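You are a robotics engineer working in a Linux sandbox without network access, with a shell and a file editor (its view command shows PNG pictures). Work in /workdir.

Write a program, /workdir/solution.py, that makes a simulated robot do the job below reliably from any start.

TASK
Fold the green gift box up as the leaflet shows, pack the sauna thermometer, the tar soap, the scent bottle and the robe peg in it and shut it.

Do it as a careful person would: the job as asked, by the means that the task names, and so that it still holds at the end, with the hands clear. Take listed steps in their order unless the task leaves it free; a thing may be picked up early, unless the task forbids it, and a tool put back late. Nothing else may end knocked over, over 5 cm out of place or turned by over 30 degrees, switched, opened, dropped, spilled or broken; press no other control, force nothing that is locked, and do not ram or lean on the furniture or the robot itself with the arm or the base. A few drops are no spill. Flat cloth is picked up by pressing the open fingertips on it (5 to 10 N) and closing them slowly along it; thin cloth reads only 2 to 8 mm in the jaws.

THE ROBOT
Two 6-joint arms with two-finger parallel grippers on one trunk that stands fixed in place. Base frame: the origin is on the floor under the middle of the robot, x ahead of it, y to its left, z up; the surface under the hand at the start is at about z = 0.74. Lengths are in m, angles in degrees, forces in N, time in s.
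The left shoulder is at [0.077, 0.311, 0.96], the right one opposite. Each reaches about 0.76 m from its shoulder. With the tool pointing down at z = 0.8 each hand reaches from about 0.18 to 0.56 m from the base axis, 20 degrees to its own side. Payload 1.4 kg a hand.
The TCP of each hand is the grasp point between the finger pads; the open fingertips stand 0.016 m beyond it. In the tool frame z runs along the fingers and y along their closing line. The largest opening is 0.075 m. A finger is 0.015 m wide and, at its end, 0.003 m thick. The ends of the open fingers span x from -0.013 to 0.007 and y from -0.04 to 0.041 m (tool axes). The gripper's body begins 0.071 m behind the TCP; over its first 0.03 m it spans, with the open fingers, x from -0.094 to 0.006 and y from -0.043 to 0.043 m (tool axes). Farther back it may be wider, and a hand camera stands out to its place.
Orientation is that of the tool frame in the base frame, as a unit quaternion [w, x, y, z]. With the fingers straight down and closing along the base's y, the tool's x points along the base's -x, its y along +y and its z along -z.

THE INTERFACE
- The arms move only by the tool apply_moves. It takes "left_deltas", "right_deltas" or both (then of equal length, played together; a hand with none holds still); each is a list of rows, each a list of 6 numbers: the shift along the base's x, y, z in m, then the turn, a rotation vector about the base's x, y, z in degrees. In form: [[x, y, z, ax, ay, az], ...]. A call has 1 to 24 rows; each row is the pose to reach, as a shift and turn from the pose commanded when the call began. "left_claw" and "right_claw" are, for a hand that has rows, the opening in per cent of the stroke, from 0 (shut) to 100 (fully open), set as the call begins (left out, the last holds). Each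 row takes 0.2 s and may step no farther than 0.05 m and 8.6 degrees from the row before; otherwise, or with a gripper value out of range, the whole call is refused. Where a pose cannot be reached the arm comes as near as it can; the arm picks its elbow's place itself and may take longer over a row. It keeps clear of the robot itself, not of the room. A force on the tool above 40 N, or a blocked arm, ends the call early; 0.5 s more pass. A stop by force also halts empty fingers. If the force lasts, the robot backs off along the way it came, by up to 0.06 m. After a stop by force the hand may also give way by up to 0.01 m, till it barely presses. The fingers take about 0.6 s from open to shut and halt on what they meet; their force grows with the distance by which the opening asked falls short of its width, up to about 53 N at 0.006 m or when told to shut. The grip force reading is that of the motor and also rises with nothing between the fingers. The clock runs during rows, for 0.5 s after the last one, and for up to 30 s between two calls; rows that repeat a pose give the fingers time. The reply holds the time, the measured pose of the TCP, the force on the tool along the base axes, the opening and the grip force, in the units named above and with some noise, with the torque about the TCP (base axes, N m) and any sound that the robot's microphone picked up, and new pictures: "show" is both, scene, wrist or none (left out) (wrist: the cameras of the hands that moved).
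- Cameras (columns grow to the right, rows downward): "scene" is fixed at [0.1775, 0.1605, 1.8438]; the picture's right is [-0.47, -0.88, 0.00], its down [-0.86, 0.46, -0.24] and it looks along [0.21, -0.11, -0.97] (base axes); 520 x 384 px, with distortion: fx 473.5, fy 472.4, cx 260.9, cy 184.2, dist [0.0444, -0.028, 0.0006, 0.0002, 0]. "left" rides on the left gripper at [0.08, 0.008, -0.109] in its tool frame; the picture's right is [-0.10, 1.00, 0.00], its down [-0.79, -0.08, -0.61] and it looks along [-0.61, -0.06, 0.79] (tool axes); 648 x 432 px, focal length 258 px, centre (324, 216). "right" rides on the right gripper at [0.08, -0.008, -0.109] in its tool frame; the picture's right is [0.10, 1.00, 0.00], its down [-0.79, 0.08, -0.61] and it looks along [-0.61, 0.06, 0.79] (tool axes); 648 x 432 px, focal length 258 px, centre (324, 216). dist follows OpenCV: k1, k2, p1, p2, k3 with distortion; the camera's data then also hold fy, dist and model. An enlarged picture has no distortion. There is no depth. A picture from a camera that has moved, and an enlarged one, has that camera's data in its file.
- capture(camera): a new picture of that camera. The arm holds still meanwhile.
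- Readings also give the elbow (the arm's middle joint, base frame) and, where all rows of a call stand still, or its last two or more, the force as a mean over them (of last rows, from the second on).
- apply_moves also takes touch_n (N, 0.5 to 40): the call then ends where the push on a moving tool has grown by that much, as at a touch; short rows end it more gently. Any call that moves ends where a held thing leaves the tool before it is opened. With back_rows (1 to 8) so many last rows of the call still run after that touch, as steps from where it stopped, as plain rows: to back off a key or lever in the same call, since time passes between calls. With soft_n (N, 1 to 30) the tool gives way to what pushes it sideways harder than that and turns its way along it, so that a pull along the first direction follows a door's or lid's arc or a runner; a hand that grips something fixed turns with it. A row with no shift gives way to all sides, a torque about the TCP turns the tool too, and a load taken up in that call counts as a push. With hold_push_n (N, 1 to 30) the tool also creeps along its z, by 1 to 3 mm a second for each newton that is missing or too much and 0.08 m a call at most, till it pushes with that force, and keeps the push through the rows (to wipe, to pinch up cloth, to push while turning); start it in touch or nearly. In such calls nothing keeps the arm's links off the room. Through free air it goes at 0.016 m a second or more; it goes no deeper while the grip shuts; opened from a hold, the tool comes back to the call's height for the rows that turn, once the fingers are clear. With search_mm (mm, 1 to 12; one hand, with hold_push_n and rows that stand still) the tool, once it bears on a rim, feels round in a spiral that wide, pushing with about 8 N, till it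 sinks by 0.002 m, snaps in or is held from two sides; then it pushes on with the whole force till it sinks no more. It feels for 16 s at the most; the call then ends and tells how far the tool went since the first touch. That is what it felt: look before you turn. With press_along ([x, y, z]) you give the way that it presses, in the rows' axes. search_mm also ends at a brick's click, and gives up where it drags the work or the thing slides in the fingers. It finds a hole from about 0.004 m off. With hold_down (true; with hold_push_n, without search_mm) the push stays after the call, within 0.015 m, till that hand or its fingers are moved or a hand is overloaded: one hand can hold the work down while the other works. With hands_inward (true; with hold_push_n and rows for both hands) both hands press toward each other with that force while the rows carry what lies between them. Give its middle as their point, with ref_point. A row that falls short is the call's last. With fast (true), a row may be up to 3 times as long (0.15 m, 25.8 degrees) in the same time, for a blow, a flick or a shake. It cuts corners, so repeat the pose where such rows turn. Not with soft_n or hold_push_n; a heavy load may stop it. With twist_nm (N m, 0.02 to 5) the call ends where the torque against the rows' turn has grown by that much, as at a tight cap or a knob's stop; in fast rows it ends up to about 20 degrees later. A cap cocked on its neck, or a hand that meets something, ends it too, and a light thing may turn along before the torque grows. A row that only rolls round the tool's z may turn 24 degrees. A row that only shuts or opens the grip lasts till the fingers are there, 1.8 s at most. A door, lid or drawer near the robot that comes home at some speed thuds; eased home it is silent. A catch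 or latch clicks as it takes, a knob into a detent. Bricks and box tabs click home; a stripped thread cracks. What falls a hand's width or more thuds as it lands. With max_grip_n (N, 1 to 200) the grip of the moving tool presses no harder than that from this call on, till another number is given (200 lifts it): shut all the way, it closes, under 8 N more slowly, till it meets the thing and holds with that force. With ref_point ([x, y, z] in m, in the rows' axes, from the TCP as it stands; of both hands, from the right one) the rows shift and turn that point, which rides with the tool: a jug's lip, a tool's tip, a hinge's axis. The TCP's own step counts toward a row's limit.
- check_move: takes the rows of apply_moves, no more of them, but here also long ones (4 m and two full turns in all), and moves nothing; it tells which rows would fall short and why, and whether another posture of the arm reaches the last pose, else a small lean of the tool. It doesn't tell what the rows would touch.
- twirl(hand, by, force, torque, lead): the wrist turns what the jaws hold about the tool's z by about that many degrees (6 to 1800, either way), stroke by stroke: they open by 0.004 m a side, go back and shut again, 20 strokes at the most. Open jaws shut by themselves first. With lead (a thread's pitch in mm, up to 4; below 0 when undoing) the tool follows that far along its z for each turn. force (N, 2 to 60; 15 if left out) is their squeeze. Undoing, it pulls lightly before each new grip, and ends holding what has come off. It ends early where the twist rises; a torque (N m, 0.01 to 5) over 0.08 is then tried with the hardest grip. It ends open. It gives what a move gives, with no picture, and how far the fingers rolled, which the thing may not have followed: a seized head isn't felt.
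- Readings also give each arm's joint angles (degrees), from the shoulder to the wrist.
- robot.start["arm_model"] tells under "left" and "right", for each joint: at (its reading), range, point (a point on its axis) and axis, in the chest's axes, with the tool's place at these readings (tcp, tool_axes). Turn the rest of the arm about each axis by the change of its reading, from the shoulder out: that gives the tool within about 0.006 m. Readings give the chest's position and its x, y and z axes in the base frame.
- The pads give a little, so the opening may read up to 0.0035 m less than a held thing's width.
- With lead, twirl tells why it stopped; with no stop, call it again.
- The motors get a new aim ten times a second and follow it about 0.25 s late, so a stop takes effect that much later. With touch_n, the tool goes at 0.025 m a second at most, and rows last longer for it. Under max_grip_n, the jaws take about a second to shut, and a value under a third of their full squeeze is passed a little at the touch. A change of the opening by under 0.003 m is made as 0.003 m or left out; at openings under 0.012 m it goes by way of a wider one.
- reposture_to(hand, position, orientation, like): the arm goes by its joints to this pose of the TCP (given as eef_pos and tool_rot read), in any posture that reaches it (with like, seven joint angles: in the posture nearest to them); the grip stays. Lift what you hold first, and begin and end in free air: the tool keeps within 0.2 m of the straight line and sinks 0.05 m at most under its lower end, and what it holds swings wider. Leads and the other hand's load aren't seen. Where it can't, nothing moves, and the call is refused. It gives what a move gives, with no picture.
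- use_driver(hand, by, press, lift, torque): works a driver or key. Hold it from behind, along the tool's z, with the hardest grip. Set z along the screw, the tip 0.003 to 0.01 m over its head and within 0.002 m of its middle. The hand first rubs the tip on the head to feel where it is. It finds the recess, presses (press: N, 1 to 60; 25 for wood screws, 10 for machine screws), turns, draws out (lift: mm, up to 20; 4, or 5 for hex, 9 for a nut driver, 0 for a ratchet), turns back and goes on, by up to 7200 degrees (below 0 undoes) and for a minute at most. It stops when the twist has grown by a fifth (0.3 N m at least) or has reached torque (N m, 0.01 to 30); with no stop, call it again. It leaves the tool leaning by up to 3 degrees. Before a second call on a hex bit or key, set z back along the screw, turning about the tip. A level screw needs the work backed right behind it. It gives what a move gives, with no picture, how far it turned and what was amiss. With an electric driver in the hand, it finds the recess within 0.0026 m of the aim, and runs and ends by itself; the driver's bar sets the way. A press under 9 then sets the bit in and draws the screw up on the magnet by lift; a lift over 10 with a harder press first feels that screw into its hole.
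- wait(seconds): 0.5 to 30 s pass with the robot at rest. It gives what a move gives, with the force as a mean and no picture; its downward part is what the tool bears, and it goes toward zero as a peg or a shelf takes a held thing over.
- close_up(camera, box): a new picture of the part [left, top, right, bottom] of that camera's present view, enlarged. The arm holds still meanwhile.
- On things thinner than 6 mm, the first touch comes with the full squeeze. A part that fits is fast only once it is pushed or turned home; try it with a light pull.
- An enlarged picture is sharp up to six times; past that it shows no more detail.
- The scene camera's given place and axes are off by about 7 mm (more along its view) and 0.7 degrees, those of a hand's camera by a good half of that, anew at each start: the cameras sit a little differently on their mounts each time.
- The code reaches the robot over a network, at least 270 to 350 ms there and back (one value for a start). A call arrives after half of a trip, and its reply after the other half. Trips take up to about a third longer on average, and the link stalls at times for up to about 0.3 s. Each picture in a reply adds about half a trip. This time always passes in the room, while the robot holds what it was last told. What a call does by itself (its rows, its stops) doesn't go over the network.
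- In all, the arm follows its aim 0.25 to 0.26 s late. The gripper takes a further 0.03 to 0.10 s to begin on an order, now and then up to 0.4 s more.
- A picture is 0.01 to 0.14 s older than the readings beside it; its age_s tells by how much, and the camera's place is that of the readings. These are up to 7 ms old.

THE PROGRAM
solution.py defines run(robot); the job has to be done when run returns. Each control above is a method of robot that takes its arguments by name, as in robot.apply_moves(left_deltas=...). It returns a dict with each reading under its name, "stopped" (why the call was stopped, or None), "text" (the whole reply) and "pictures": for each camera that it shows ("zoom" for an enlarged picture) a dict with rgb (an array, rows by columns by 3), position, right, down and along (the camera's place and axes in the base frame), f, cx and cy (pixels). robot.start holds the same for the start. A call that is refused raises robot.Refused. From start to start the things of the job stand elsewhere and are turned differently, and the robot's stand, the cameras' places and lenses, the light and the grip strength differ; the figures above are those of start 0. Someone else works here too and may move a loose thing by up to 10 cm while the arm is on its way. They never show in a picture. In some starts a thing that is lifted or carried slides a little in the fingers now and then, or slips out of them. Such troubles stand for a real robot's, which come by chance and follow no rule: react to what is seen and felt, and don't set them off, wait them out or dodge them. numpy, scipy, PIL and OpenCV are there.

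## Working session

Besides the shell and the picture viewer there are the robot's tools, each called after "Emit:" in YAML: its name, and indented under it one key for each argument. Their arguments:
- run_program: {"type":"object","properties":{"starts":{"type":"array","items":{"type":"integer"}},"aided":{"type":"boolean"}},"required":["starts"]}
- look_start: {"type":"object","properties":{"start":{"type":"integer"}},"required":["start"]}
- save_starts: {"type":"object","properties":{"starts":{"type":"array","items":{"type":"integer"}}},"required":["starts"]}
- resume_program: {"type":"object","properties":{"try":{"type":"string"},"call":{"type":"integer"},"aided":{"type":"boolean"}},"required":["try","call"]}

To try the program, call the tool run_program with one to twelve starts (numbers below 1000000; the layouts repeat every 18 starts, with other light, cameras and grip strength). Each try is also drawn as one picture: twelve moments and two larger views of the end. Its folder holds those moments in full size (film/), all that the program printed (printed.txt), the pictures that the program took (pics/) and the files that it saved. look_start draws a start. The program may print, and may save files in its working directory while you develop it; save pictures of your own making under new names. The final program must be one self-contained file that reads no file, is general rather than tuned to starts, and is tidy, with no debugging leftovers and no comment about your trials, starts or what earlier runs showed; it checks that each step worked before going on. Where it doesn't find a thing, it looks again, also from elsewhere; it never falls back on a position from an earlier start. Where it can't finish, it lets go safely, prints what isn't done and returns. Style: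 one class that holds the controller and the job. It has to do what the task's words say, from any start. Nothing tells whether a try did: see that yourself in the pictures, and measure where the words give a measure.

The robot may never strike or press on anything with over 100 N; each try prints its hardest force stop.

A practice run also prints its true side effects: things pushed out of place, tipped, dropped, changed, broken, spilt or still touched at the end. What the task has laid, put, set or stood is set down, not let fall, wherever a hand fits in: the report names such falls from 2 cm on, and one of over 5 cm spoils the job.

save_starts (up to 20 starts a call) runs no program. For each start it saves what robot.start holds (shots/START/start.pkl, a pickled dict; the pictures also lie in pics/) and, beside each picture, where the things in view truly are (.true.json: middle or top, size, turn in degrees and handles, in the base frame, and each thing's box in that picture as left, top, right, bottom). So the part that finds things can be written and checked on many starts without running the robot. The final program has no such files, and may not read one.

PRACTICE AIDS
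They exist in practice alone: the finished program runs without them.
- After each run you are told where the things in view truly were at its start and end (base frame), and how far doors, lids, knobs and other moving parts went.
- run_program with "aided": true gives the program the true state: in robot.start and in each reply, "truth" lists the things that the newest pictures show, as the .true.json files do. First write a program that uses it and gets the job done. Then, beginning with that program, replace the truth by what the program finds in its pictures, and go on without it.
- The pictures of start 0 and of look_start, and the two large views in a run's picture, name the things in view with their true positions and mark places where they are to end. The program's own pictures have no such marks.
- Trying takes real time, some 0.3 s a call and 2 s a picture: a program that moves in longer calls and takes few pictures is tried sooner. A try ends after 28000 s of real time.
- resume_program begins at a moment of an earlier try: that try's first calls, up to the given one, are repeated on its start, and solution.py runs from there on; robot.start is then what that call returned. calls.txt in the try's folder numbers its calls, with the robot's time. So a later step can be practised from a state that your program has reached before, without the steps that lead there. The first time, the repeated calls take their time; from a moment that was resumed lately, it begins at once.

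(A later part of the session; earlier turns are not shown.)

```bash
cd /workdir && cat src/10_head.py src/20_arms.py
```

```text
"""Folds the green gift box as its leaflet shows, packs four things in it and shuts it.

Lengths are in m, angles in degrees, forces in N. The job is planned for a blank whose lid lies to the
robot's right; for one that lies the other way round, the robot's readings and moves are mirrored.
The box frame has its origin on the table under the middle of the floor, y toward the lid and x toward
the robot. A hand's pose is that of the point between its fingertips.
"""
from functools import cache, partial
from itertools import product
from types import SimpleNamespace

import cv2
import numpy as np
from scipy import ndimage
from scipy.optimize import least_squares

X, Y, Z = np.eye(3)
L, R = 'left', 'right'


def unit(v):
    return np.asarray(v, float) / np.linalg.norm(v)


def sincos(angle):
    return np.sin(np.radians(angle)), np.cos(np.radians(angle))


def rotation(rotvec):
    return cv2.Rodrigues(np.radians(np.asarray(rotvec, float)))[0]


def rotvec(matrix):
    return np.degrees(cv2.Rodrigues(np.ascontiguousarray(matrix[:3, :3]))[0].ravel())


def pose(turn=np.eye(3), place=(0, 0, 0)):
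    frame = np.eye(4)
    frame[:3, :3], frame[:3, 3] = turn, place
    return frame


def shift(x, y, z):
    return pose(place=(x, y, z))


def about(point, axis, angle):
    turn = rotation(axis * angle)
    return pose(turn, point - turn @ point)


def inverse(frame):
    return pose(frame[:3, :3].T, -frame[:3, :3].T @ frame[:3, 3])


def apply(frame, points):
    return np.asarray(points, float) @ frame[:3, :3].T + frame[:3, 3]


def blend(start, end, part):
    turn = rotation(rotvec(end @ inverse(start)) * part) @ start[:3, :3]
    return pose(turn, start[:3, 3] * (1 - part) + end[:3, 3] * part)


def apart(a, b):
    """The distance and the angle between two poses."""
    return np.linalg.norm(a[:3, 3] - b[:3, 3]), np.linalg.norm(rotvec(a @ inverse(b)))


def heading(vector):
    return np.degrees(np.arctan2(vector[1], vector[0]))


def on_table(x, y, yaw):
    return pose(rotation(Z * yaw), (x, y, TABLE))


def tool(place, yaw=0, tilt=0, toward=0):
    """Fingers down, turned by yaw, then tilted so that they point toward the given heading."""
    sin, cos = sincos(toward)
    return pose(rotation([sin * tilt, -cos * tilt, 0]) @ rotation(Z * yaw) @ np.diag([-1., 1, -1]), place)


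def pushing(frame, force, point=None, torque=0):
    """An aim for a hand: a pose with the wrench that the hand is to exert there."""
    lever = np.zeros(3) if point is None else point - frame[:3, 3]
    return frame, np.r_[force, np.cross(lever, force) + torque]


def lifted(frame, height):
    return shift(0, 0, height) @ frame


def to_block(points, low, high):
    """How far points lie outside a block."""
    outside = np.maximum(low - points, points - high)
    return np.linalg.norm(np.maximum(outside, 0), axis=-1) + np.minimum(outside.max(-1), 0)


def project(points):
    """Pixels of points that are given in a hand camera's frame."""
    return CENTRE + FOCAL * points[..., :2] / np.maximum(points[..., 2:], 1e-3)


def in_picture(pixels, border=2):
    return ((pixels > border) & (pixels < 2 * CENTRE - border)).all(-1)


def sample(image, pixels):
    spots = (pixels - .5).astype(np.float32).reshape(len(pixels), -1, 2)
    values = cv2.remap(image, spots, None, cv2.INTER_LINEAR, borderMode=cv2.BORDER_REPLICATE)
    return values.reshape(pixels.shape[:-1] + image.shape[2:])


def greenness(rgb):
    return (rgb[..., 1] - rgb[..., 0]) / (rgb[..., 1] + rgb[..., 0] + 12)


def warmth(rgb):
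    return (rgb[..., 0] - rgb[..., 2]) / (rgb[..., 0] + rgb[..., 2] + 12)


def cells(points):
    """Row and column of the table's cells at these places."""
    return tuple(np.round((np.asarray(points)[..., :2] - GRID[0, 0, :2]) / CELL).astype(int).clip(0, [249, 399]).T)


def blank_panels():
    """The blank's panels: parent, a point on the crease, the crease's axis and the outline."""
    def mirrored(outline):
        return [(-x, y) for x, y in outline][::-1]

    def whole(half):
        return half + mirrored(half)

    panels = {
        'floor': (None, (0, 0), X, whole([(101.5, -81.5), (101.5, 81.5)])),
        'front wall': ('floor', (0, -81.5), -X, whole([(103.6, -129.6), (103.6, -86), (101.5, -81.5)])),
        'wall top': ('front wall', (0, -129.6), -X, whole([(99.3, -136.3), (99.7, -129.6)])),
        'inner wall': ('wall top', (0, -136.3), -X,
                       whole([(39, -183), (41, -186), (72, -186), (74, -183), (96.5, -183), (99.3, -136.3)])),
        'back wall': ('floor', (0, 81.5), X, whole([(101.5, 81.5), (101.5, 129.7)])),
        'lid': ('back wall', (0, 129.7), X, whole([(97.7, 129.7), (97.7, 282.7)])),
        'flap': ('lid', (0, 282.7), X, whole([(92, 282.7), (80.5, 322.4)]))}
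    for sign, end, order in ((1, 'near ', list), (-1, 'far ', mirrored)):
        panels[end + 'side'] = ('floor', (101.5 * sign, 0), -Y * sign,
                                order([(101.5, -79), (150, -79), (150, 79), (101.5, 79)]))
        panels[end + 'front ear'] = (end + 'side', (0, -78.2), -X, order(
            [(105.2, -138.6), (138.4, -138.6), (148.2, -119.5), (148.2, -79), (105.2, -79)]))
        panels[end + 'back ear'] = (end + 'side', (0, 78.2), X, order(
            [(105, 79), (148.2, 79), (148.2, 114.5), (138, 133.7), (105, 133.7)]))
        panels[end + 'wing'] = ('lid', (97.2 * sign, 0), -Y * sign, order(
            [(97.7, 136.3), (105, 137.5), (113, 142.5), (121, 151), (129, 163.5), (137.2, 179.5),
             (137.2, 261), (97.7, 276)]))
    return {name: SimpleNamespace(parent=parent, pivot=np.r_[np.divide(pivot, 1000), CARD / 2], axis=axis,
                                  outline=np.divide(outline, 1000))
            for name, (parent, pivot, axis, outline) in panels.items()}


def panel_frames(angles):
    """Where each panel lies in the box frame with its creases folded by the given angles."""
    frames = {None: np.eye(4)}
    for name, panel in PANELS.items():
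        frames[name] = frames[panel.parent] @ about(panel.pivot, panel.axis, angles.get(name, 0))
    return frames


def panel_rims():
    """Points along every panel's outline: the panel's number, the place and the direction."""
    rims = []
    for number, panel in enumerate(PANELS.values()):
        for start, end in zip(panel.outline, np.roll(panel.outline, -1, 0)):
            count = max(1, int(np.linalg.norm(end - start) / .003))
            rims += [(number, np.r_[start + (end - start) * (index + .5) / count, 0], np.r_[unit(end - start), 0])
                     for index in range(count)]
    return map(np.array, zip(*rims))


def tones(rgb):
    """Lightness and two hues, weighted for matching."""
    return np.stack([np.log(rgb.mean(-1) + 20), 4 * greenness(rgb), 2 * warmth(rgb)], -1).astype(np.float32)


def thing(width, grip, parts):
    """A thing: the width and the spot (x, z) where it is gripped, and its looks from above.

    Each part is a shape (2: round, 12: square), its middle, its size and its height in mm, and a colour.
    """
    half = np.max([np.abs(middle) + np.divide(size, 2) for _, middle, size, _, _ in parts], 0)
    spots = np.stack(np.meshgrid(np.arange(140), np.arange(140)), -1) - 69.5
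    heights, image = np.zeros((140, 140)), np.full((140, 140, 3), (160, 143, 118), np.float32)
    for power, middle, size, height, colour in parts:
        inside = (((spots - middle) * 2 / size) ** power).sum(-1) < 1
        heights[inside], image[inside] = height, colour
    gaps, nearest = ndimage.distance_transform_edt(heights == 0, return_indices=True)
    image *= 1 - .25 * (np.exp(-gaps / 6) * (gaps > 0))[..., None]
    points = (np.arange(450)[:, None] * [.754878, .56984] % 1 * 2 - 1) * (half + 8)
    own = tuple((points[:, ::-1] + 70).astype(int).T)
    nearest = tuple(index[own] for index in nearest)
    return SimpleNamespace(width=width, grip=np.array([grip[0], 0, grip[1]]), radius=np.linalg.norm(half) / 1000,
                           top=heights.max() / 1000, round=half[0] == half[1], image=image,
                           points=np.c_[points, heights[nearest]] / 1000, outward=spots[own] - spots[nearest])


def hand_spheres():
    """Spheres (x, y, z, radius) that cover an open gripper and its camera."""
    fingers = [(x, side * (.0375 + radius), -depth, radius) for side in (1, -1)
               for depth, radius in ((.004, .002), (.02, .004), (.04, .008), (.06, .012))
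               for x in np.linspace(.006 - radius, radius - .007 - 1.2 * depth, 2 + int(depth / .02))]
    body = [(x, y, -.095, .018) for x in np.linspace(-.085, -.012, 4) for y in np.linspace(-.042, .042, 4)]
    wrist = [(-.044, 0, z, .034) for z in (-.13, -.155, -.18)]
    camera = [(.085, y, -.13, .022) for y in (-.012, .012)] + [(x, 0, -.15, .012) for x in (0, .025, .05)]
    return np.array(fingers + body + wrist + camera)


TABLE = 0.74
CARD = 0.003
PANELS = blank_panels()
RIM_PANEL, RIM, RIM_WAY = panel_rims()

THINGS = {
    'sauna thermometer': thing(.052, (.006, .003), [(12, (0, 0), (98, 52), 14, (165, 137, 115)),
                                                    (2, (-35, 0), (7, 7), 14, (70, 55, 45)),
                                                    (2, (15, 0), (47, 47), 23, (165, 140, 75)),
                                                    (2, (15, 0), (42, 42), 24, (222, 222, 220))]),
    'tar soap': thing(.045, (0, .007), [(12, (0, 0), (70, 45), 24, (215, 200, 160)),
                                        (12, (0, 8), (56, 15), 24, (135, 125, 100)),
                                        (12, (0, -14.5), (68, 14), 24, (60, 47, 42)),
                                        (12, (0, -14), (20, 8), 24, (135, 125, 112))]),
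    'scent bottle': thing(.032, (-.007, .006), [(12, (33, 0), (21, 20), 17, (55, 54, 54)),
                                                (12, (-11, 0), (65, 32), 24, (85, 50, 35)),
                                                (12, (-11.5, 0), (45, 25), 24, (205, 210, 205))]),
    'robe peg': thing(.028, (0, .016), [(2, (0, 0), (42, 42), 7, (78, 60, 50)),
                                        (2, (0, 0), (28, 28), 29, (90, 70, 58))])}

STROKE = 0.075
TIP = shift(0, 0, .016)
APEX = np.array([.0063, .0018, .0152])
SPHERES = hand_spheres()
MIRROR = np.diag([1., -1, 1, 1])
MOUNT = {L: pose(rotation([-28.43, -31.37, 91.74]), (.08, .008, -.1092))}
MOUNT[R] = MIRROR @ MOUNT[L] @ np.diag([-1., 1, 1, 1])
FOCAL, CENTRE = 257.6, np.array([324., 216.])
SIDE, OTHER = {L: 1, R: -1}, {L: R, R: L}
SHOULDER = {hand: np.array([.06, .3 * side, TABLE]) for hand, side in SIDE.items()}

# The joints: which readings they are, their give in degrees per N m (motor, and gears beyond the
# reading), their friction band and play, and their droop, in degrees.
JOINTS = [0, 1, 3, 4, 5, 6]
MOTOR_GIVE = np.degrees(1 / np.array([80, 80, 80, 10, 10, 10]))
GEAR_GIVE = np.array([.02, .02, .02, .7, .7, .7])
BAND = np.array([.25, .85, .45, .42, .45, .42])
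PLAY = np.array([.15, .06, .04, .04, .07, .05])
DROOP = np.array([0, .15, 0, 0, 0, 0])

# The leaflet as a block in its own frame (x through its thickness, y along its foot, z up its face), how
# far it leans back, and what it shows in rows across its face: the height, the colour and the places.
LEAFLET = np.array([[0, -.21, 0], [.1, .21, .3]])
LEAFLET_LEAN = pose(rotation(Y * 28))
LEAFLET_ROWS = [((-.006, 0), 'table', np.linspace(-.2, .2, 14)), ((0, .006), 'white', np.linspace(-.2, .2, 14)),
                ((0, .02), 'white', (-.204, -.19, .19, .204)), ((0, .02), 'table', (-.23, -.216, .216, .23)),
                ((0, .045), 'green', (-.11, -.1, .1, .11)), ((0, .13), 'green', (-.157, -.052, .052, .157)),
                ((0, .21), 'green', (-.157, -.052, .052, .157)), ((0, .1), 'white', (-.204, -.1, 0, .1, .204))]

# The table from above: the cell size and each cell's place.
CELL = 0.004
GRID = np.stack(np.broadcast_arrays(np.arange(-.1, .9, CELL)[:, None], np.arange(-.8, .8, CELL), TABLE), -1)


# Where the box lies for each part of the job (x, y, yaw), how it is folded then, and a spot (x, y)
# beside it that a hand needs.
SIDES_UP = {'near side': 92, 'far side': 92}
TRAY = {**SIDES_UP, 'front wall': 90, 'wall top': 90, 'inner wall': 90, 'near front ear': 90, 'far front ear': 90,
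        'near back ear': 90, 'far back ear': 90}
STATIONS = {'far side': ((.371, .029, 185), {}, (-.162, -.045)),
            'near side': ((.379, .046, 173), {'far side': 94, 'far front ear': -20, 'far back ear': -20}, (0, 0)),
            'tray': ((.378, .005, 180), SIDES_UP, (-.125, 0)),
            'far wing': ((.35, .2, 180), TRAY, (-.15, .2)),
            'near wing': ((.38, .23, 175), {**TRAY, 'far wing': 96}, (0, 0)),
            'lid': ((.35, 0, 180), {**TRAY, 'far wing': 96, 'near wing': 96}, (0, 0))}

# How each outer panel is folded: the station; the angles at which it may rest; the hand that nips it and
# the one that sweeps it over, each with its spot along the crease, its outer finger and its lean; that
# hand's roll and last push; and the other hand's spot, its pose (yaw, tilt, toward) and its force.
EDGES = {name: SimpleNamespace(**dict(zip(('station', 'rest', 'nip', 'sweep', 'roll', 'push', 'spot', 'hold', 'force'),
                                          recipe))) for name, recipe in {
    'far side': ('far side', (86, 94, 104), (L, -.045, 1, 0), (L, -.045, 1, -17), 8, 17, (.015, .015), (-62, 27, 80), 20),
    'near side': ('near side', (86, 94, 104), (R, .03, 1, 6), (L, -.01, -1, 10), 8, 17, (-.03, .01), (45, 29, 122), 20),
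    'far wing': ('far wing', (95, 100, 125), (L, .2, 1, -8), (L, .198, 1, -17), 8, 6, (.019, .258), (-62, 27, 80), 20),
    'near wing': ('near wing', (95, 100, 125), (R, .2, 1, 6), (L, .195, -1, 17), 8, 6, (-.04, .235), (35, 29, 122), 16),
    'flap': ('near wing', (44, 54, 70), (R, 0, -1, 0), (R, 0, -1, 0), 12, 4, (0, .185), (0, 35, -90), 18)}.items()}

# How far a panel is swept over, and where it then comes to rest.
SPRING_BACK = ((80, 102, 130, 153, 160, 172), (38, 53, 76, 89, 96, 104))

# For each ear, the hand that folds it and that hand's pose on the way (ear's angle, yaw, tilt, toward).
EARS = {'near front ear': (L, [(-40, 50, 0, 0), (0, 66, 12, 0), (60, 70, 12, -50), (120, 70, 5, -90)]),
        'far front ear': (L, [(0, 20, 8, -50), (45, 50, 8, -70), (90, 80, 10, -60), (150, 85, 15, 0)]),
        'near back ear': (R, [(-40, -50, 0, 0), (0, -62, 12, 0), (60, -66, 12, 50), (120, -66, 5, 90)]),
        'far back ear': (R, [(0, -20, 8, 50), (45, -50, 8, 70), (90, -72, 10, 60), (150, -72, 15, 0)])}

# Where each thing lies in the box.
SLOTS = {'sauna thermometer': (-.049, .002), 'tar soap': (.012, .026), 'scent bottle': (.062, .002),
         'robe peg': (.012, -.037)}


class Unfinished(Exception):
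    """A part of the job that can't be done."""


class BoxPacker:
    """The arms' controller, the seeing and the job."""

    def __init__(self, robot):
        self.robot = robot
        self.reply = robot.start
        self.box = None
        self.angles = dict.fromkeys(PANELS, 0.)
        self.leaflet = None
        self.things = {}
        self.set_up_arms(mirrored=False)

    # ------------------------------------------------------------------ the arms' model

    def set_up_arms(self, mirrored):
        start = self.robot.start
        self.mirrored = mirrored
        self.flip = MIRROR if mirrored else np.eye(4)
        chest = self.flip @ pose(np.array(start['chest axes']).T, start['chest position'])
        self.arms = {}
        for hand, name in zip((L, R), (R, L) if mirrored else (L, R)):
            model = start['arm_model'][name]
            points = apply(chest, np.array(model['point'])[JOINTS])
            axes = np.array([unit(chest[:3, :3] @ model['axis'][j]) for j in JOINTS]) * self.flip[1, 1]
            twists = np.zeros((6, 4, 4))
            twists[:, :3, :3] = np.cross(np.eye(3), axes[:, None])
            twists[:, :3, 3] = np.cross(points, axes)
            left, _, right = np.linalg.svd(np.array(model['tool_axes']).T)
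            self.arms[hand] = arm = SimpleNamespace(
                name=name, points=points, axes=axes, twists=twists, zero=np.array(model['at'])[JOINTS],
                limits=np.array(model['range'])[JOINTS], offset=np.zeros(6), base=np.eye(4), mount=MOUNT[hand],
                tcp=chest @ pose(left @ right, model['tcp']) @ self.flip,
                white=start['pictures'][name]['rgb'][350:420, 240:400].mean((0, 1)))
            arm.home = arm.zero
            arm.home = self.solve(hand, tool([.33, .25 * SIDE[hand], .88]))
        self.take_reply(self.reply)
        self.restart()

    def chain(self, hand, joints):
        """The TCP's pose, and each joint's place and axis, at these joint angles."""
        arm = self.arms[hand]
        sin, cos = sincos((joints - arm.zero)[:, None, None])
        frames = [np.eye(4)]
        for step in np.eye(4) + sin * arm.twists + (1 - cos) * arm.twists @ arm.twists:
            frames.append(frames[-1] @ step)
        frames = np.array(frames)
        points = (frames[1:, :3, :3] @ arm.points[..., None])[..., 0] + frames[1:, :3, 3]
        return frames[6] @ arm.tcp, points, (frames[1:, :3, :3] @ arm.axes[..., None])[..., 0]

    def forward(self, hand, joints):
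        return self.arms[hand].base @ self.chain(hand, joints)[0] @ TIP

    def solve(self, hand, goal, joints=None, spare=2):
        """The joint angles that bring the hand to a pose, or None."""
        arm = self.arms[hand]
        goal = inverse(arm.base) @ goal @ inverse(TIP)
        joints = arm.home if joints is None else joints
        low, high = (arm.limits + arm.offset[:, None] + [spare, -spare]).T
        for _ in range(50):
            tcp, points, axes = self.chain(hand, joints)
            error = np.r_[goal[:3, 3] - tcp[:3, 3], .2 * np.radians(rotvec(goal @ inverse(tcp)))]
            if np.abs(error).max() < 3e-5:
                return joints
            slopes = np.c_[np.cross(axes, tcp[:3, 3] - points), .2 * axes]
            step = np.degrees(np.linalg.solve(slopes @ slopes.T + 1e-4 * np.eye(6), slopes @ error))
            joints = np.clip(joints + step * min(1, 20 / np.abs(step).max()), low, high)
        return None

    def loads(self, hand, joints, wrench):
        """The joints' torques under a wrench at the fingertips, and how far the hand's weight bends them."""
        tcp, points, axes = self.chain(hand, joints)
        torques = np.cross(axes, (tcp @ TIP)[:3, 3] - points) @ wrench[:3] + axes @ wrench[3:]
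        lever = points[4] + apply(tcp, [-.044, 0, -.1]) - 2 * points[3]
        return torques, np.eye(6)[3] * GEAR_GIVE[3] * (axes[3] @ np.cross(lever, -6.87 * Z))

    def command(self, hand, joints, wrench, lean=0):
        """The pose to ask for, so that the soft arm comes to these joint angles and exerts the wrench."""
        torques, sag = self.loads(hand, joints, wrench)
        ahead = torques * (MOTOR_GIVE + GEAR_GIVE) + (BAND + PLAY) * lean - sag - DROOP
        return self.chain(hand, joints - self.arms[hand].offset + ahead)[0]

    def posture(self, hand):
        """The joint angles as read, less their give, and the pose's small rest beyond the model."""
        arm = self.arms[hand]
        torques, sag = self.loads(hand, arm.read_joints, arm.wrench)
        joints = arm.read_joints + sag - PLAY * arm.lean - GEAR_GIVE * torques
        return joints, inverse(self.chain(hand, arm.read_joints)[0]) @ arm.read

    def placed(self, hand, posture):
        """Where the TCP truly is in a posture."""
        arm = self.arms[hand]
        return arm.base @ self.chain(hand, posture[0] + arm.offset)[0] @ posture[1]

    def tip(self, hand):
        return self.placed(hand, self.posture(hand)) @ TIP

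    def goal(self, hand):
        return self.forward(hand, self.arms[hand].joints)

    def body(self, hand, joints):
        """Spheres that cover the hand and the forearm."""
        tcp, points, _ = self.chain(hand, joints)
        links = np.r_[np.linspace(points[4], points[3], 3), np.linspace(points[3], points[2], 6)[1:]]
        return np.r_[np.c_[apply(tcp @ TIP, SPHERES[:, :3]), SPHERES[:, 3]], np.c_[links, np.full(8, .036)]]

    def clearance(self, hand, joints):
        """How far the hand is from the robot's platform and from the leaflet."""
        spheres = self.body(hand, joints)
        gaps = to_block(spheres[:, :3], np.array([-.2, -.44, .8]), np.array([.16, .44, .85]))
        if self.leaflet is not None:
            gaps = np.minimum(gaps, to_block(apply(inverse(self.leaflet), spheres[:, :3]), *LEAFLET))
        return (gaps - spheres[:, 3]).min()

    def reaches(self, hand, goal, room=.012):
        joints = self.solve(hand, goal, spare=5)
        return joints is not None and joints[2] < 152 and self.clearance(hand, joints) > room

    # ------------------------------------------------------------------ moving

    def take_reply(self, reply):
        self.reply = reply
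        for arm in self.arms.values():
            real, *vector = unit(reply[arm.name + '_tool_rot'])
            turn = rotation(unit(vector) * 2 * heading([real, np.linalg.norm(vector)]))
            arm.read = self.flip @ pose(turn, reply[arm.name + '_eef_pos']) @ self.flip
            arm.read_joints = np.array(reply[arm.name + '_joint angles'])[JOINTS]
            arm.width = reply[arm.name + '_grip_width']

    def restart(self):
        """Takes the measured poses for the commanded ones, as the robot does after a stop."""
        for hand, arm in self.arms.items():
            arm.asked, arm.wrench, arm.lean = arm.read, np.zeros(6), np.zeros(6)
            arm.joints = self.posture(hand)[0] + arm.offset

    def anchor(self, hand):
        """Makes the commanded pose known again by asking for it outright."""
        arm = self.arms[hand]
        asked = self.command(hand, arm.joints, np.zeros(6), arm.lean)
        real = self.flip @ asked @ self.flip
        turn = rotvec(real)
        sin, cos = sincos(np.linalg.norm(turn) / 2)
        try:
            self.take_reply(self.robot.reposture_to(
                hand=arm.name, position=real[:3, 3].tolist(), orientation=[cos, *(sin * unit(turn)).tolist()],
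                like=self.reply[arm.name + '_joint angles']))
            arm.asked = asked
        except self.robot.Refused:
            pass

    def deltas(self, hand, frames):
        arm = self.arms[hand]
        first = self.flip @ arm.asked @ self.flip
        rows = [self.flip @ frame @ self.flip for frame in frames]
        return [np.r_[row[:3, 3] - first[:3, 3], rotvec(row @ inverse(first))].tolist() for row in rows]

    def move(self, ways, jaws=None, grip=None, step=.015, turn=6, ramp=6, hold=0, by_joints=False):
        """Moves hands together through their lists of aims, each a pose or a pose with a wrench.

        jaws gives the openings and grip the squeeze. A row is at most step long, turns by turn and
        changes the force by ramp; hold rows stand still at the end.
        """
        paths = {hand: [(self.arms[hand].joints, self.arms[hand].wrench)] for hand in ways}
        for index in range(max(map(len, ways.values()))):
            legs, count = {}, 1
            for hand, way in ways.items():
                aim = way[min(index, len(way) - 1)]
                end, wrench = aim if isinstance(aim, tuple) else (aim, np.zeros(6))
                joints, before = paths[hand][-1]
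                start = self.forward(hand, joints)
                distance, angle = apart(start, end)
                count = max(count, distance / step, angle / turn, np.linalg.norm(wrench - before) / ramp)
                legs[hand] = joints, start, end, before, wrench
            count = int(np.ceil(count - .01))
            for hand, (first, start, end, before, wrench) in legs.items():
                last = self.solve(hand, end) if by_joints else first
                for part in np.arange(1, count + 1) / count:
                    if not by_joints:
                        last = self.solve(hand, blend(start, end, part), last)
                    if last is None:
                        raise RuntimeError(f'a pose is out of the {self.arms[hand].name} hand\'s reach')
                    joints = first + (last - first) * part if by_joints else last
                    paths[hand].append((joints, before + (wrench - before) * part))
        options = {self.arms[hand].name + '_claw': float(np.clip(100 * width / STROKE, 0, 100))
                   for hand, width in (jaws or {}).items()}
        if grip:
            options['max_grip_n'] = grip
        self.send({hand: path[1:] + path[-1:] * hold for hand, path in paths.items()}, options)

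    def send(self, paths, options):
        rows = {hand: [self.arms[hand].asked] for hand in paths}
        for points in zip(*paths.values()):
            ahead = {}
            for hand, (joints, wrench) in zip(paths, points):
                arm = self.arms[hand]
                arm.lean = np.clip(arm.lean + (joints - arm.joints) / .25, -1, 1)
                arm.joints, arm.wrench = joints, wrench
                ahead[hand] = self.command(hand, joints, wrench, arm.lean)
            count = 1 + int(np.max([np.divide(apart(rows[hand][-1], ahead[hand]), (.048, 8.3)) for hand in rows]))
            for hand, row in rows.items():
                row += [blend(row[-1], ahead[hand], part / count) for part in range(1, count + 1)]
        total = len(rows[hand]) - 1
        for part in np.array_split(np.arange(total) + 1, -(-total // 24)):
            for hand, row in rows.items():
                arm = self.arms[hand]
                options[arm.name + '_deltas'] = self.deltas(hand, [row[index] for index in part])
                arm.asked = row[part[-1]]
            self.take_reply(self.robot.apply_moves(**options))
            if self.reply['stopped'] or 'out of reach' in self.reply['text']:
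                self.restart()
                raise RuntimeError(self.reply['stopped'] or 'a hand fell short of its pose')

    def go(self, hand, *aims, jaw=None, **options):
        self.move({hand: aims}, None if jaw is None else {hand: jaw}, **options)

    def raised(self, hand, frame, height):
        """The pose lifted to this height over the table, or as far toward it as the arm reaches."""
        for part in (1, .7, .4):
            higher = lifted(frame, max(0, TABLE + height - frame[2, 3]) * part)
            if self.solve(hand, higher) is not None:
                return higher
        return frame

    def route(self, hand, goal, height):
        """Poses that lead a hand to its goal at a height, clear of the leaflet and the platform."""
        way = [self.raised(hand, end, height) for end in (self.goal(hand), goal)]
        first, last = (self.solve(hand, end) for end in way)
        if first is None or last is None:
            raise RuntimeError(f'a pose is out of the {self.arms[hand].name} hand\'s reach')
        room = min(.03, self.clearance(hand, first), self.clearance(hand, last)) - .004
        for joints in np.linspace(first, last, 6)[1:-1]:
            stop = self.raised(hand, self.forward(hand, joints), height)
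            inward = unit((SHOULDER[hand] - stop[:3, 3]) * [1, 1, 0])
            detours = (shift(*inward * far) @ stop for far in (0, .02, -.02, .04, -.04, .06, .08, .1, .13, .16))
            way.insert(-1, next((detour for detour in detours if self.reaches(hand, detour, room)), stop))
        return way + [goal]

    def travel(self, goals, jaws=None, height=.09, **options):
        """Takes hands to their poses over everything that lies on the table."""
        self.move({hand: self.route(hand, goal, height) for hand, goal in goals.items()}, jaws,
                  **{'grip': 200, 'step': .04, 'turn': 7.5, 'by_joints': True, **options})

    @staticmethod
    def rest(hand):
        return tool([.3, .42 * SIDE[hand], .93])

    def park(self, *hands):
        self.travel({hand: self.rest(hand) for hand in hands})

    def let_go(self):
        """Opens both hands a little, lifts them and makes their poses known again."""
        for _ in range(3):
            try:
                for hand, arm in self.arms.items():
                    self.go(hand, self.goal(hand), jaw=arm.width + .02, grip=200, hold=1)
                    self.go(hand, self.raised(hand, self.goal(hand), .11), step=.02)
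                    self.anchor(hand)
                return self.park(L, R)
            except RuntimeError:
                pass

    def wait(self, seconds):
        self.take_reply(self.robot.wait(seconds=seconds))

    def photo(self, hand):
        """A picture from a hand's camera, white-balanced on the grey gripper."""
        arm = self.arms[hand]
        rgb = self.straightened(hand, self.robot.capture(camera=arm.name)['pictures'][arm.name])
        return SimpleNamespace(hand=hand, rgb=rgb, posture=self.posture(hand), width=arm.width)

    def straightened(self, hand, picture):
        white = self.arms[hand].white
        rgb = picture['rgb'] * (white[1] / white)
        return np.ascontiguousarray(rgb[:, ::-1] if self.mirrored else rgb, np.float32)

    def camera(self, photo):
        return self.placed(photo.hand, photo.posture) @ self.arms[photo.hand].mount
```

```bash
cd /workdir && cat src/30_see.py src/35_things.py
```

```text
    # ------------------------------------------------------------------ seeing the box

    @staticmethod
    def rim_pixels(view, angles, numbers, points):
        """Pixels of points on numbered panels; view is the box frame in the camera's frame."""
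        frames = (view @ np.array(list(panel_frames(angles).values())[1:]))[numbers]
        return project((frames[:, :3, :3] @ points[..., None])[..., 0] + frames[:, :3, 3])

    def outline(self, view, angles):
        """The rim points that lie on the box's outline in a picture, their pixels and outward normals."""
        faces = [self.rim_pixels(view, angles, RIM_PANEL, RIM + Z * depth) for depth in (0, CARD / 2, CARD)]
        mask = np.zeros((432, 648), np.uint8)
        for pixels in faces:
            for number in range(len(PANELS)):
                corners = np.clip(pixels[RIM_PANEL == number] - .5, -4000, 4000) * 8
                cv2.fillPoly(mask, [corners.astype(np.int32)], 255, shift=3)
        way = self.rim_pixels(view, angles, RIM_PANEL, RIM + RIM_WAY * .001) - faces[0]
        normals = way[:, ::-1] * [1, -1] / (np.linalg.norm(way, axis=1, keepdims=True) + 1e-9)
        reach = np.abs(((faces[2] - faces[0]) * normals).sum(1)) / 2
        steps = reach[:, None, None] + np.array([2.5, 4, 6])[:, None]
        ahead, behind = (sample(mask, faces[1][:, None] + sign * steps * normals[:, None]).max(1) < 64
                         for sign in (1, -1))
        normals[behind] *= -1
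        upper = ((faces[2] - faces[0]) * normals).sum(1) > 0
        pixels = np.where(upper[:, None], faces[2], faces[0])
        keep = (ahead != behind) & in_picture(pixels) & (np.linalg.norm(way, axis=1) > .15)
        return RIM_PANEL[keep], (RIM + upper[:, None] * Z * CARD)[keep], pixels[keep], normals[keep]

    @staticmethod
    def edge_strengths(photo, pixels, normals, steps):
        """How sharply green card gives way to table at each step along the normals."""
        if not hasattr(photo, 'green'):
            photo.green = cv2.GaussianBlur(greenness(photo.rgb), (0, 0), .7)
            photo.red = cv2.GaussianBlur(photo.rgb[..., 0] - photo.rgb[..., 1], (0, 0), .6)
        spots = pixels[:, None] + normals[:, None] * steps[:, None]
        out = normals[:, None]
        rise = sample(photo.red, spots + out) - sample(photo.red, spots - out)
        card = sample(photo.green, spots - 3 * out) > .06
        table = sample(photo.green, spots + 3 * out) < -.02
        return rise * (card & table & in_picture(spots + 3 * out, 1))

    def fit(self, photos, scene, spread, reaches):
        """Fits the box's outline to photos.

        scene maps the unknowns, which are zero to within spread, to the box frame in each camera's frame
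        and to the creases' angles. Gives the unknowns, their covariance and the points that fit.
        """
        values = np.zeros(len(spread))
        for reach in reaches:
            views, angles = scene(values)
            matches, expected = [], 0
            for photo, view in zip(photos, views):
                numbers, points, pixels, normals = self.outline(view, angles)
                steps = np.arange(-reach, reach + .1, .5)
                strength = (self.edge_strengths(photo, pixels, normals, steps) if len(points)
                            else np.zeros((0, len(steps))))
                best = np.clip(strength.argmax(1), 1, len(steps) - 2)
                low, peak, high = (strength[np.arange(len(best)), best + index] for index in (-1, 0, 1))
                offset = steps[best] + np.clip((low - high) / np.minimum(low - 2 * peak + high, -1e-6), -1, 1) / 4
                matches.append([part[peak > 8] for part in (numbers, points, pixels + normals * offset[:, None],
                                                            normals)])

            def misses(guess):
                views, angles = scene(guess)
                return np.concatenate([((target - self.rim_pixels(view, angles, numbers, points)) * normals).sum(1)
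                                       for view, (numbers, points, target, normals) in zip(views, matches)])

            miss = misses(values)
            slopes = np.array([(miss - misses(values + step)) * 100 for step in np.diag(spread) / 100]).T
            for _ in range(4):
                weight = 1 / (1 + (miss / max(.6, reach / 5)) ** 2)
                normal = slopes.T @ (slopes * weight[:, None]) + np.eye(len(spread))
                values = values + spread * np.linalg.solve(normal, slopes.T @ (weight * miss) - values / spread)
                miss = misses(values)
        return values, np.linalg.inv(normal) * np.outer(spread, spread), int((np.abs(miss) < 1).sum())

    def fit_blank(self, photo, box):
        """Finds the flat blank in the camera's own frame; gives the number of points that fit."""
        guess = inverse(self.camera(photo)) @ box

        def scene(values):
            return [pose(rotation(values[3:]), values[:3]) @ guess], {}

        values, photo.doubt, count = self.fit([photo], scene, np.repeat([.02, 6], 3), (30, 20, 12, 8, 5, 4, 3, 3))
        photo.view = scene(values)[0][0]
        return count

    def from_above(self, photo, image, height=0):
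        """An image of a photo's size laid out on the table, and which cells it shows."""
        points = apply(inverse(self.camera(photo)), GRID + Z * height)
        pixels = np.clip(project(points), -99, 999)
        free = sample(self.unhidden(photo), pixels) > 0
        return sample(image, pixels), in_picture(pixels) & free & (points[..., 2] > .05)

    def unhidden(self, photo):
        """The mask of the pixels that the hand's own gripper leaves free."""
        if not hasattr(photo, 'free'):
            photo.free = np.ones((432, 648), np.uint8)
            photo.free[305:, 185:490] = 0
            for side in (-1, 1):
                finger = [(x, side * (photo.width / 2 + y), TIP[2, 3] - depth)
                          for depth, thick in ((-.003, .006), (.03, .014), (.05, .024), (.075, .03))
                          for x in (.009, -.009 - 1.2 * depth) for y in (-.003, thick)]
                corners = project(apply(inverse(self.arms[photo.hand].mount), finger))
                cv2.fillConvexPoly(photo.free, cv2.convexHull(corners.astype(np.int32)), 0)
        return photo.free

    def share(self, photos, colour, height=0):
        """For each cell, in what share of the photos it shows a colour, and in how many it is seen."""
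        votes = views = 0
        for photo in photos:
            green, warm = greenness(photo.rgb), warmth(photo.rgb)
            shows = {'green': green > .08, 'white': (np.abs(green) < .08) & (warm < .075),
                     'table': (green < -.015) & (green > -.13) & (warm > .085)}[colour]
            shows, seen = self.from_above(photo, shows.astype(np.float32), height)
            votes, views = votes + shows * seen, views + seen
        return (votes / (views + .5)).astype(np.float32), views

    def find_leaflet(self, photos):
        """The leaflet's frame, or None."""
        rows = [(self.share(photos, colour, apply(LEAFLET_LEAN, [0, 0, up])[2])[0],
                 apply(LEAFLET_LEAN, [[0, y, up] for y in places]) + X * ahead)
                for (ahead, up), colour, places in LEAFLET_ROWS]
        found, best = None, .4 * sum(len(points) for _, points in rows)
        for yaw in np.arange(-90, 91, 1.5):
            score = 0
            for image, points in rows:
                for down, right in apply(pose(rotation(Z * yaw)), points)[:, :2] / CELL:
                    score = score + cv2.warpAffine(image, np.array([[1, 0, -right], [0, 1, -down]]), (400, 250))
            if score.max() > best:
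                found, best = on_table(*GRID.reshape(-1, 3)[score.argmax(), :2], yaw) @ LEAFLET_LEAN, score.max()
        return found

    def map_table(self, photos):
        """For each cell, how far it is from anything that is neither table nor the blank."""
        share, views = self.share(photos, 'table')
        blank = cv2.dilate(self.footprint(self.first_box, {}), np.ones((7, 7)))
        table = ndimage.binary_closing((share * (views + .5) > .6) | (blank > 0), iterations=2)
        labels = ndimage.label(ndimage.binary_opening(table, iterations=3))[0]
        table = labels == labels[cells(self.first_box[:3, 3])]
        if self.leaflet is not None:
            behind = apply(LEAFLET_LEAN @ inverse(self.leaflet), GRID)
            table &= (behind[..., 0] < 0) | (np.abs(behind[..., 1]) > LEAFLET[1, 1])
        return ndimage.distance_transform_edt(np.pad(ndimage.binary_fill_holes(table), 1))[1:-1, 1:-1] * CELL

    @staticmethod
    def footprint(box, angles, names=PANELS):
        """The cells of the table that these panels cover."""
        mask = np.zeros(GRID.shape[:2], np.uint8)
        frames = panel_frames(angles)
        for name in names:
            corners = apply(box @ frames[name], np.pad(PANELS[name].outline, ((0, 0), (0, 1))))
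            cv2.fillPoly(mask, [np.round((corners - GRID[0, 0])[:, 1::-1] / CELL).astype(np.int32)], 1)
        return mask

    def survey(self, further=False):
        """Photos of the whole table from both hands; further ones are taken from elsewhere."""
        stops = (((.2, .5, 70, 0), (.14, .58, 70, 12), (.45, .52, 20, 25), (.42, .3, -10, 30), (.34, .14, -50, 10))
                 if further else ((.27, .2, 0, 0), (.36, .2, 0, 22), (.38, .45, 10, 16), (.26, .47, 60, 0)))
        photos = []
        for x, y, yaw, tilt in stops:
            goals = {hand: tool([x, y * side, TABLE + .26], yaw * side, tilt, yaw * side) for hand, side in SIDE.items()}
            goals = {hand: goal if self.reaches(hand, goal) else self.rest(hand) for hand, goal in goals.items()}
            self.travel(goals, {L: 0, R: 0}, hold=2)
            photos += [self.photo(L), self.photo(R)]
        return photos

    def find_blank(self, photos):
        """The flat blank's pose, or None."""
        evidence = np.sign(self.share(photos, 'green')[0] - self.share(photos, 'table')[0])
        scores = []
        for yaw in range(0, 360, 4):
            mask = self.footprint(on_table(*GRID[125, 200, :2], yaw), {})[35:216, 110:291]
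            score = cv2.filter2D(evidence, -1, 2. * mask - cv2.dilate(mask, np.ones((9, 9))))
            scores.append((score.max() / mask.sum(), yaw, GRID.reshape(-1, 3)[score.argmax()]))
        best = max(scores, key=lambda entry: entry[0])
        other = max((entry for entry in scores if abs((entry[1] - best[1]) % 360 - 180) < 30),
                    key=lambda entry: entry[0])
        found, most = None, 150
        for _, yaw, place in (best, other):
            counts = [self.fit_blank(photo, on_table(*place[:2], yaw)) for photo in photos[:4]]
            if sum(counts) > most:
                most, photo = sum(counts), photos[np.argmax(counts)]
                box = self.camera(photo) @ photo.view
                found = on_table(*box[:2, 3], heading(box[:, 0]))
        return found

    # ------------------------------------------------------------------ calibration

    def sight_fingertips(self, hand):
        """Notes the directions in which the hand's camera sees its open fingertips."""
        arm = self.arms[hand]
        picture = self.robot.close_up(camera=arm.name, box=[216, 130, 432, 274])['pictures']['zoom']
        image = cv2.GaussianBlur(self.straightened(hand, picture), (0, 0), .75)
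        centre = np.array([image.shape[1] - picture['cx'] if self.mirrored else picture['cx'], picture['cy']])
        zoom = picture['f'] / FOCAL
        arm.apexes = np.array([(APEX + Y * arm.width / 2) * [1, side, 1] for side in (-1, 1)])
        arm.sights = []
        for column, row in centre + (project(apply(inverse(arm.mount), arm.apexes)) - CENTRE) * zoom:
            left, top = int(max(0, column - 24 * zoom)), int(max(0, row - 24 * zoom))
            window = image[top:int(row + 34 * zoom), left:int(column + 24 * zoom)]
            grey = (np.abs(greenness(window)) < .09) & (window[..., 1] < 1.45 * arm.white[1] + 12)
            labels = ndimage.label(ndimage.binary_opening(grey, np.ones((3, 3))))[0]
            rows, columns = np.nonzero(labels == np.bincount(labels[-1], labels[-1] > 0).argmax())
            apex = [left + columns[rows < rows.min() + 2.5 * zoom].mean() + .5, top + rows.min()]
            arm.sights.append((apex - centre) / zoom + CENTRE)

    def blank_photos(self, hand, count, chance):
        """Photos of the flat blank from varied postures of one arm."""
        photos, side = [], SIDE[hand]
        for _ in range(3000):
            place = apply(self.box, chance.uniform([-.13, -.12, .07], [.13, .22, .13]))
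            goal = tool(place, chance.uniform(-135, 45) * side, chance.uniform(0, 35), chance.uniform(0, 360))
            if place[1] * side < -.12 or not self.reaches(hand, goal, .035):
                continue
            view = inverse(goal @ inverse(TIP) @ self.arms[hand].mount) @ self.box
            pixels = self.outline(view, {})[2]
            if (pixels[:, 1] < 230).sum() < 170:
                continue
            self.travel({hand: goal}, {hand: 0}, hold=2)
            photo = self.photo(hand)
            if self.fit_blank(photo, self.box) > 80:
                photos.append(photo)
            count -= 1
            if not count:
                break
        self.park(hand)
        return photos

    def calibrate(self, photos):
        """Finds the joints' offsets, the cameras' mounts, the arms' bases and the blank's pose."""
        box = self.box
        spread = np.r_[np.tile(np.repeat([2.5, .0045, .45, .005], [6, 3, 3, 3]), 2), .05, .05, 10]
        least = np.diag(np.repeat([.0005, .09], 3) ** 2)
        whiten = [np.linalg.inv(np.linalg.cholesky(.3 * photo.doubt + least)) for photo in photos]

        def misses(scaled):
            values = scaled * spread
            self.box = box @ pose(rotation(Z * values[32]), (*values[30:32], 0))
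            parts = [scaled]
            for hand, own in ((L, values[:15]), (R, values[15:30])):
                arm = self.arms[hand]
                arm.joints = arm.joints + own[:6] - arm.offset
                arm.offset, arm.base = own[:6], shift(*own[12:])
                arm.mount = MOUNT[hand] @ pose(rotation(own[9:12]), own[6:9])
                parts.append((project(apply(inverse(arm.mount), arm.apexes)) - arm.sights).ravel() / .26)
            for photo, weights in zip(photos, whiten):
                error = photo.view @ inverse(self.box) @ self.camera(photo)
                parts.append(weights @ np.r_[error[:3, 3], rotvec(error)])
            return np.concatenate(parts)

        def slopes(scaled):
            return np.array([misses(scaled + step) - misses(scaled - step) for step in np.eye(33) * .01]).T / .02

        best = least_squares(misses, np.zeros(33), slopes, loss='soft_l1', max_nfev=40)
        return np.abs(misses(best.x)[41:]).reshape(-1, 6).max(1)

    def observe(self):
        """Looks at the box with both hands and notes its pose and its creases' angles."""
        goals = {}
        for hand, y in ((L, -.14), (R, .27)):
            views = (self.over_box([0, y * part, .14], -yaw * SIDE[hand]) for part in (1, .8, 1.3) for yaw in (75, 45))
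            goals[hand] = next((view for view in views if self.reaches(hand, view, .02)), self.rest(hand))
        self.travel(goals, {L: 0, R: 0}, hold=2)
        self.measure([self.photo(L), self.photo(R)])

    # ------------------------------------------------------------------ seeing the things

    def likeness(self, name, photo, guesses, count, blur):
        """How like the thing a photo looks at each guess (x, y, yaw)."""
        model, camera = THINGS[name], self.camera(photo)
        image = cv2.GaussianBlur(photo.tones, (0, 0), .8 * blur * FOCAL / (camera[2, 3] - TABLE))
        known = sample(cv2.GaussianBlur(tones(model.image), (0, 0), blur * 1000), model.points[:count, :2] * 1000 + 70)
        sin, cos = sincos(guesses[:, 2])
        turns = np.array([[cos, sin], [-sin, cos]]).transpose(2, 0, 1) * np.diag(self.flip)[:2, None]
        facing = (model.outward[:count] @ turns @ (camera[:2, 3] - guesses[:, :2])[..., None])[..., 0] > 0
        points = np.dstack([model.points[:count, :2] @ turns + guesses[:, None, :2],
                            TABLE + model.points[:count, 2] * ~facing])
        pixels = np.clip(project(apply(inverse(camera), points)), -99, 999)
        seen = (in_picture(pixels) * sample(self.unhidden(photo), pixels))[..., None].astype(np.float32)
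        total = seen.sum(1, keepdims=True) + 1e-6
        found, known = ((part - (part * seen).sum(1, keepdims=True) / total) * seen
                        for part in (sample(image, pixels), known))
        match = 2 * (found * known).sum((1, 2)) / ((found ** 2 + known ** 2).sum((1, 2)) + .5)
        return match * np.minimum(.45 + .7 * seen.mean((1, 2)), 1)

    def spot_thing(self, name, photo, area):
        """The likeness and the guess (x, y, yaw) at which a photo shows the thing best."""
        card = greenness(photo.rgb)[..., None] > .1
        photo.tones = tones(np.where(card, photo.rgb[..., 1:2] * [1.3, 1.16, .96], photo.rgb))
        light = photo.tones[..., 0]
        contrast = cv2.GaussianBlur(np.abs(light - cv2.blur(light, (61, 61))), (0, 0), 7)
        contrast, seen = self.from_above(photo, contrast, .022)
        sight = self.camera(photo)[:3, 3] - GRID
        contrast = (contrast * (seen & area & (sight[..., 2] > .48 * np.linalg.norm(sight, axis=2))))[::2, ::2].ravel()
        if not contrast.any():
            return 0, np.zeros(3)
        places = GRID[::2, ::2, :2].reshape(-1, 2)[np.argsort(-contrast)[:min(1000, np.count_nonzero(contrast))]]
        turning = not THINGS[name].round
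        guesses = np.array([[*place, yaw] for place in places for yaw in range(0, 1 + 359 * turning, 15)])
        scores = self.likeness(name, photo, guesses, 120, .0035)
        steps = (np.array(list(np.ndindex(5, 5, 5))) - 2) * [1, 1, 1500 * turning]
        found = []
        for _ in range(4):
            guess = guesses[scores.argmax()]
            scores[(np.abs(guesses - guess) < [.02, .02, 40]).all(1)] = 0
            for size in (.003, .0015, .0007):
                fine = self.likeness(name, photo, guess + steps * size, None, size + .0005)
                guess = guess + steps[fine.argmax()] * size
            found.append((fine.max(), guess))
        return max(found, key=lambda entry: entry[0])

    def find_thing(self, name, photos, around=None):
        """The thing's pose on the table or around a place, or None."""
        area = self.room > 0 if around is None else np.linalg.norm(GRID - around, axis=2) < .14
        scores, guesses = map(np.array, zip(*(self.spot_thing(name, photo, area) for photo in photos)))
        near = np.linalg.norm(guesses[:, None, :2] - guesses[:, :2], axis=2) < .03
        best = np.argmax(near @ np.maximum(scores - .66, 0) ** 2 + scores / 1000)
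        self.last_score = scores[best]
        return on_table(*guesses[best]) if scores[best] > .68 else None

    def search(self, names, photos=None):
        """Notes where these things lie; those that one survey doesn't show are sought in others."""
        photos = photos or self.survey()
        for further in (True, False, None):
            self.things.update({name: self.find_thing(name, photos) for name in names})
            names = [name for name in names if self.things[name] is None]
            if not names or further is None:
                break
            photos = self.survey(further)
            self.overview += photos
            self.room = self.map_table(self.overview)
        if names:
            raise Unfinished(f'the {names[0]} is nowhere to be seen')
```

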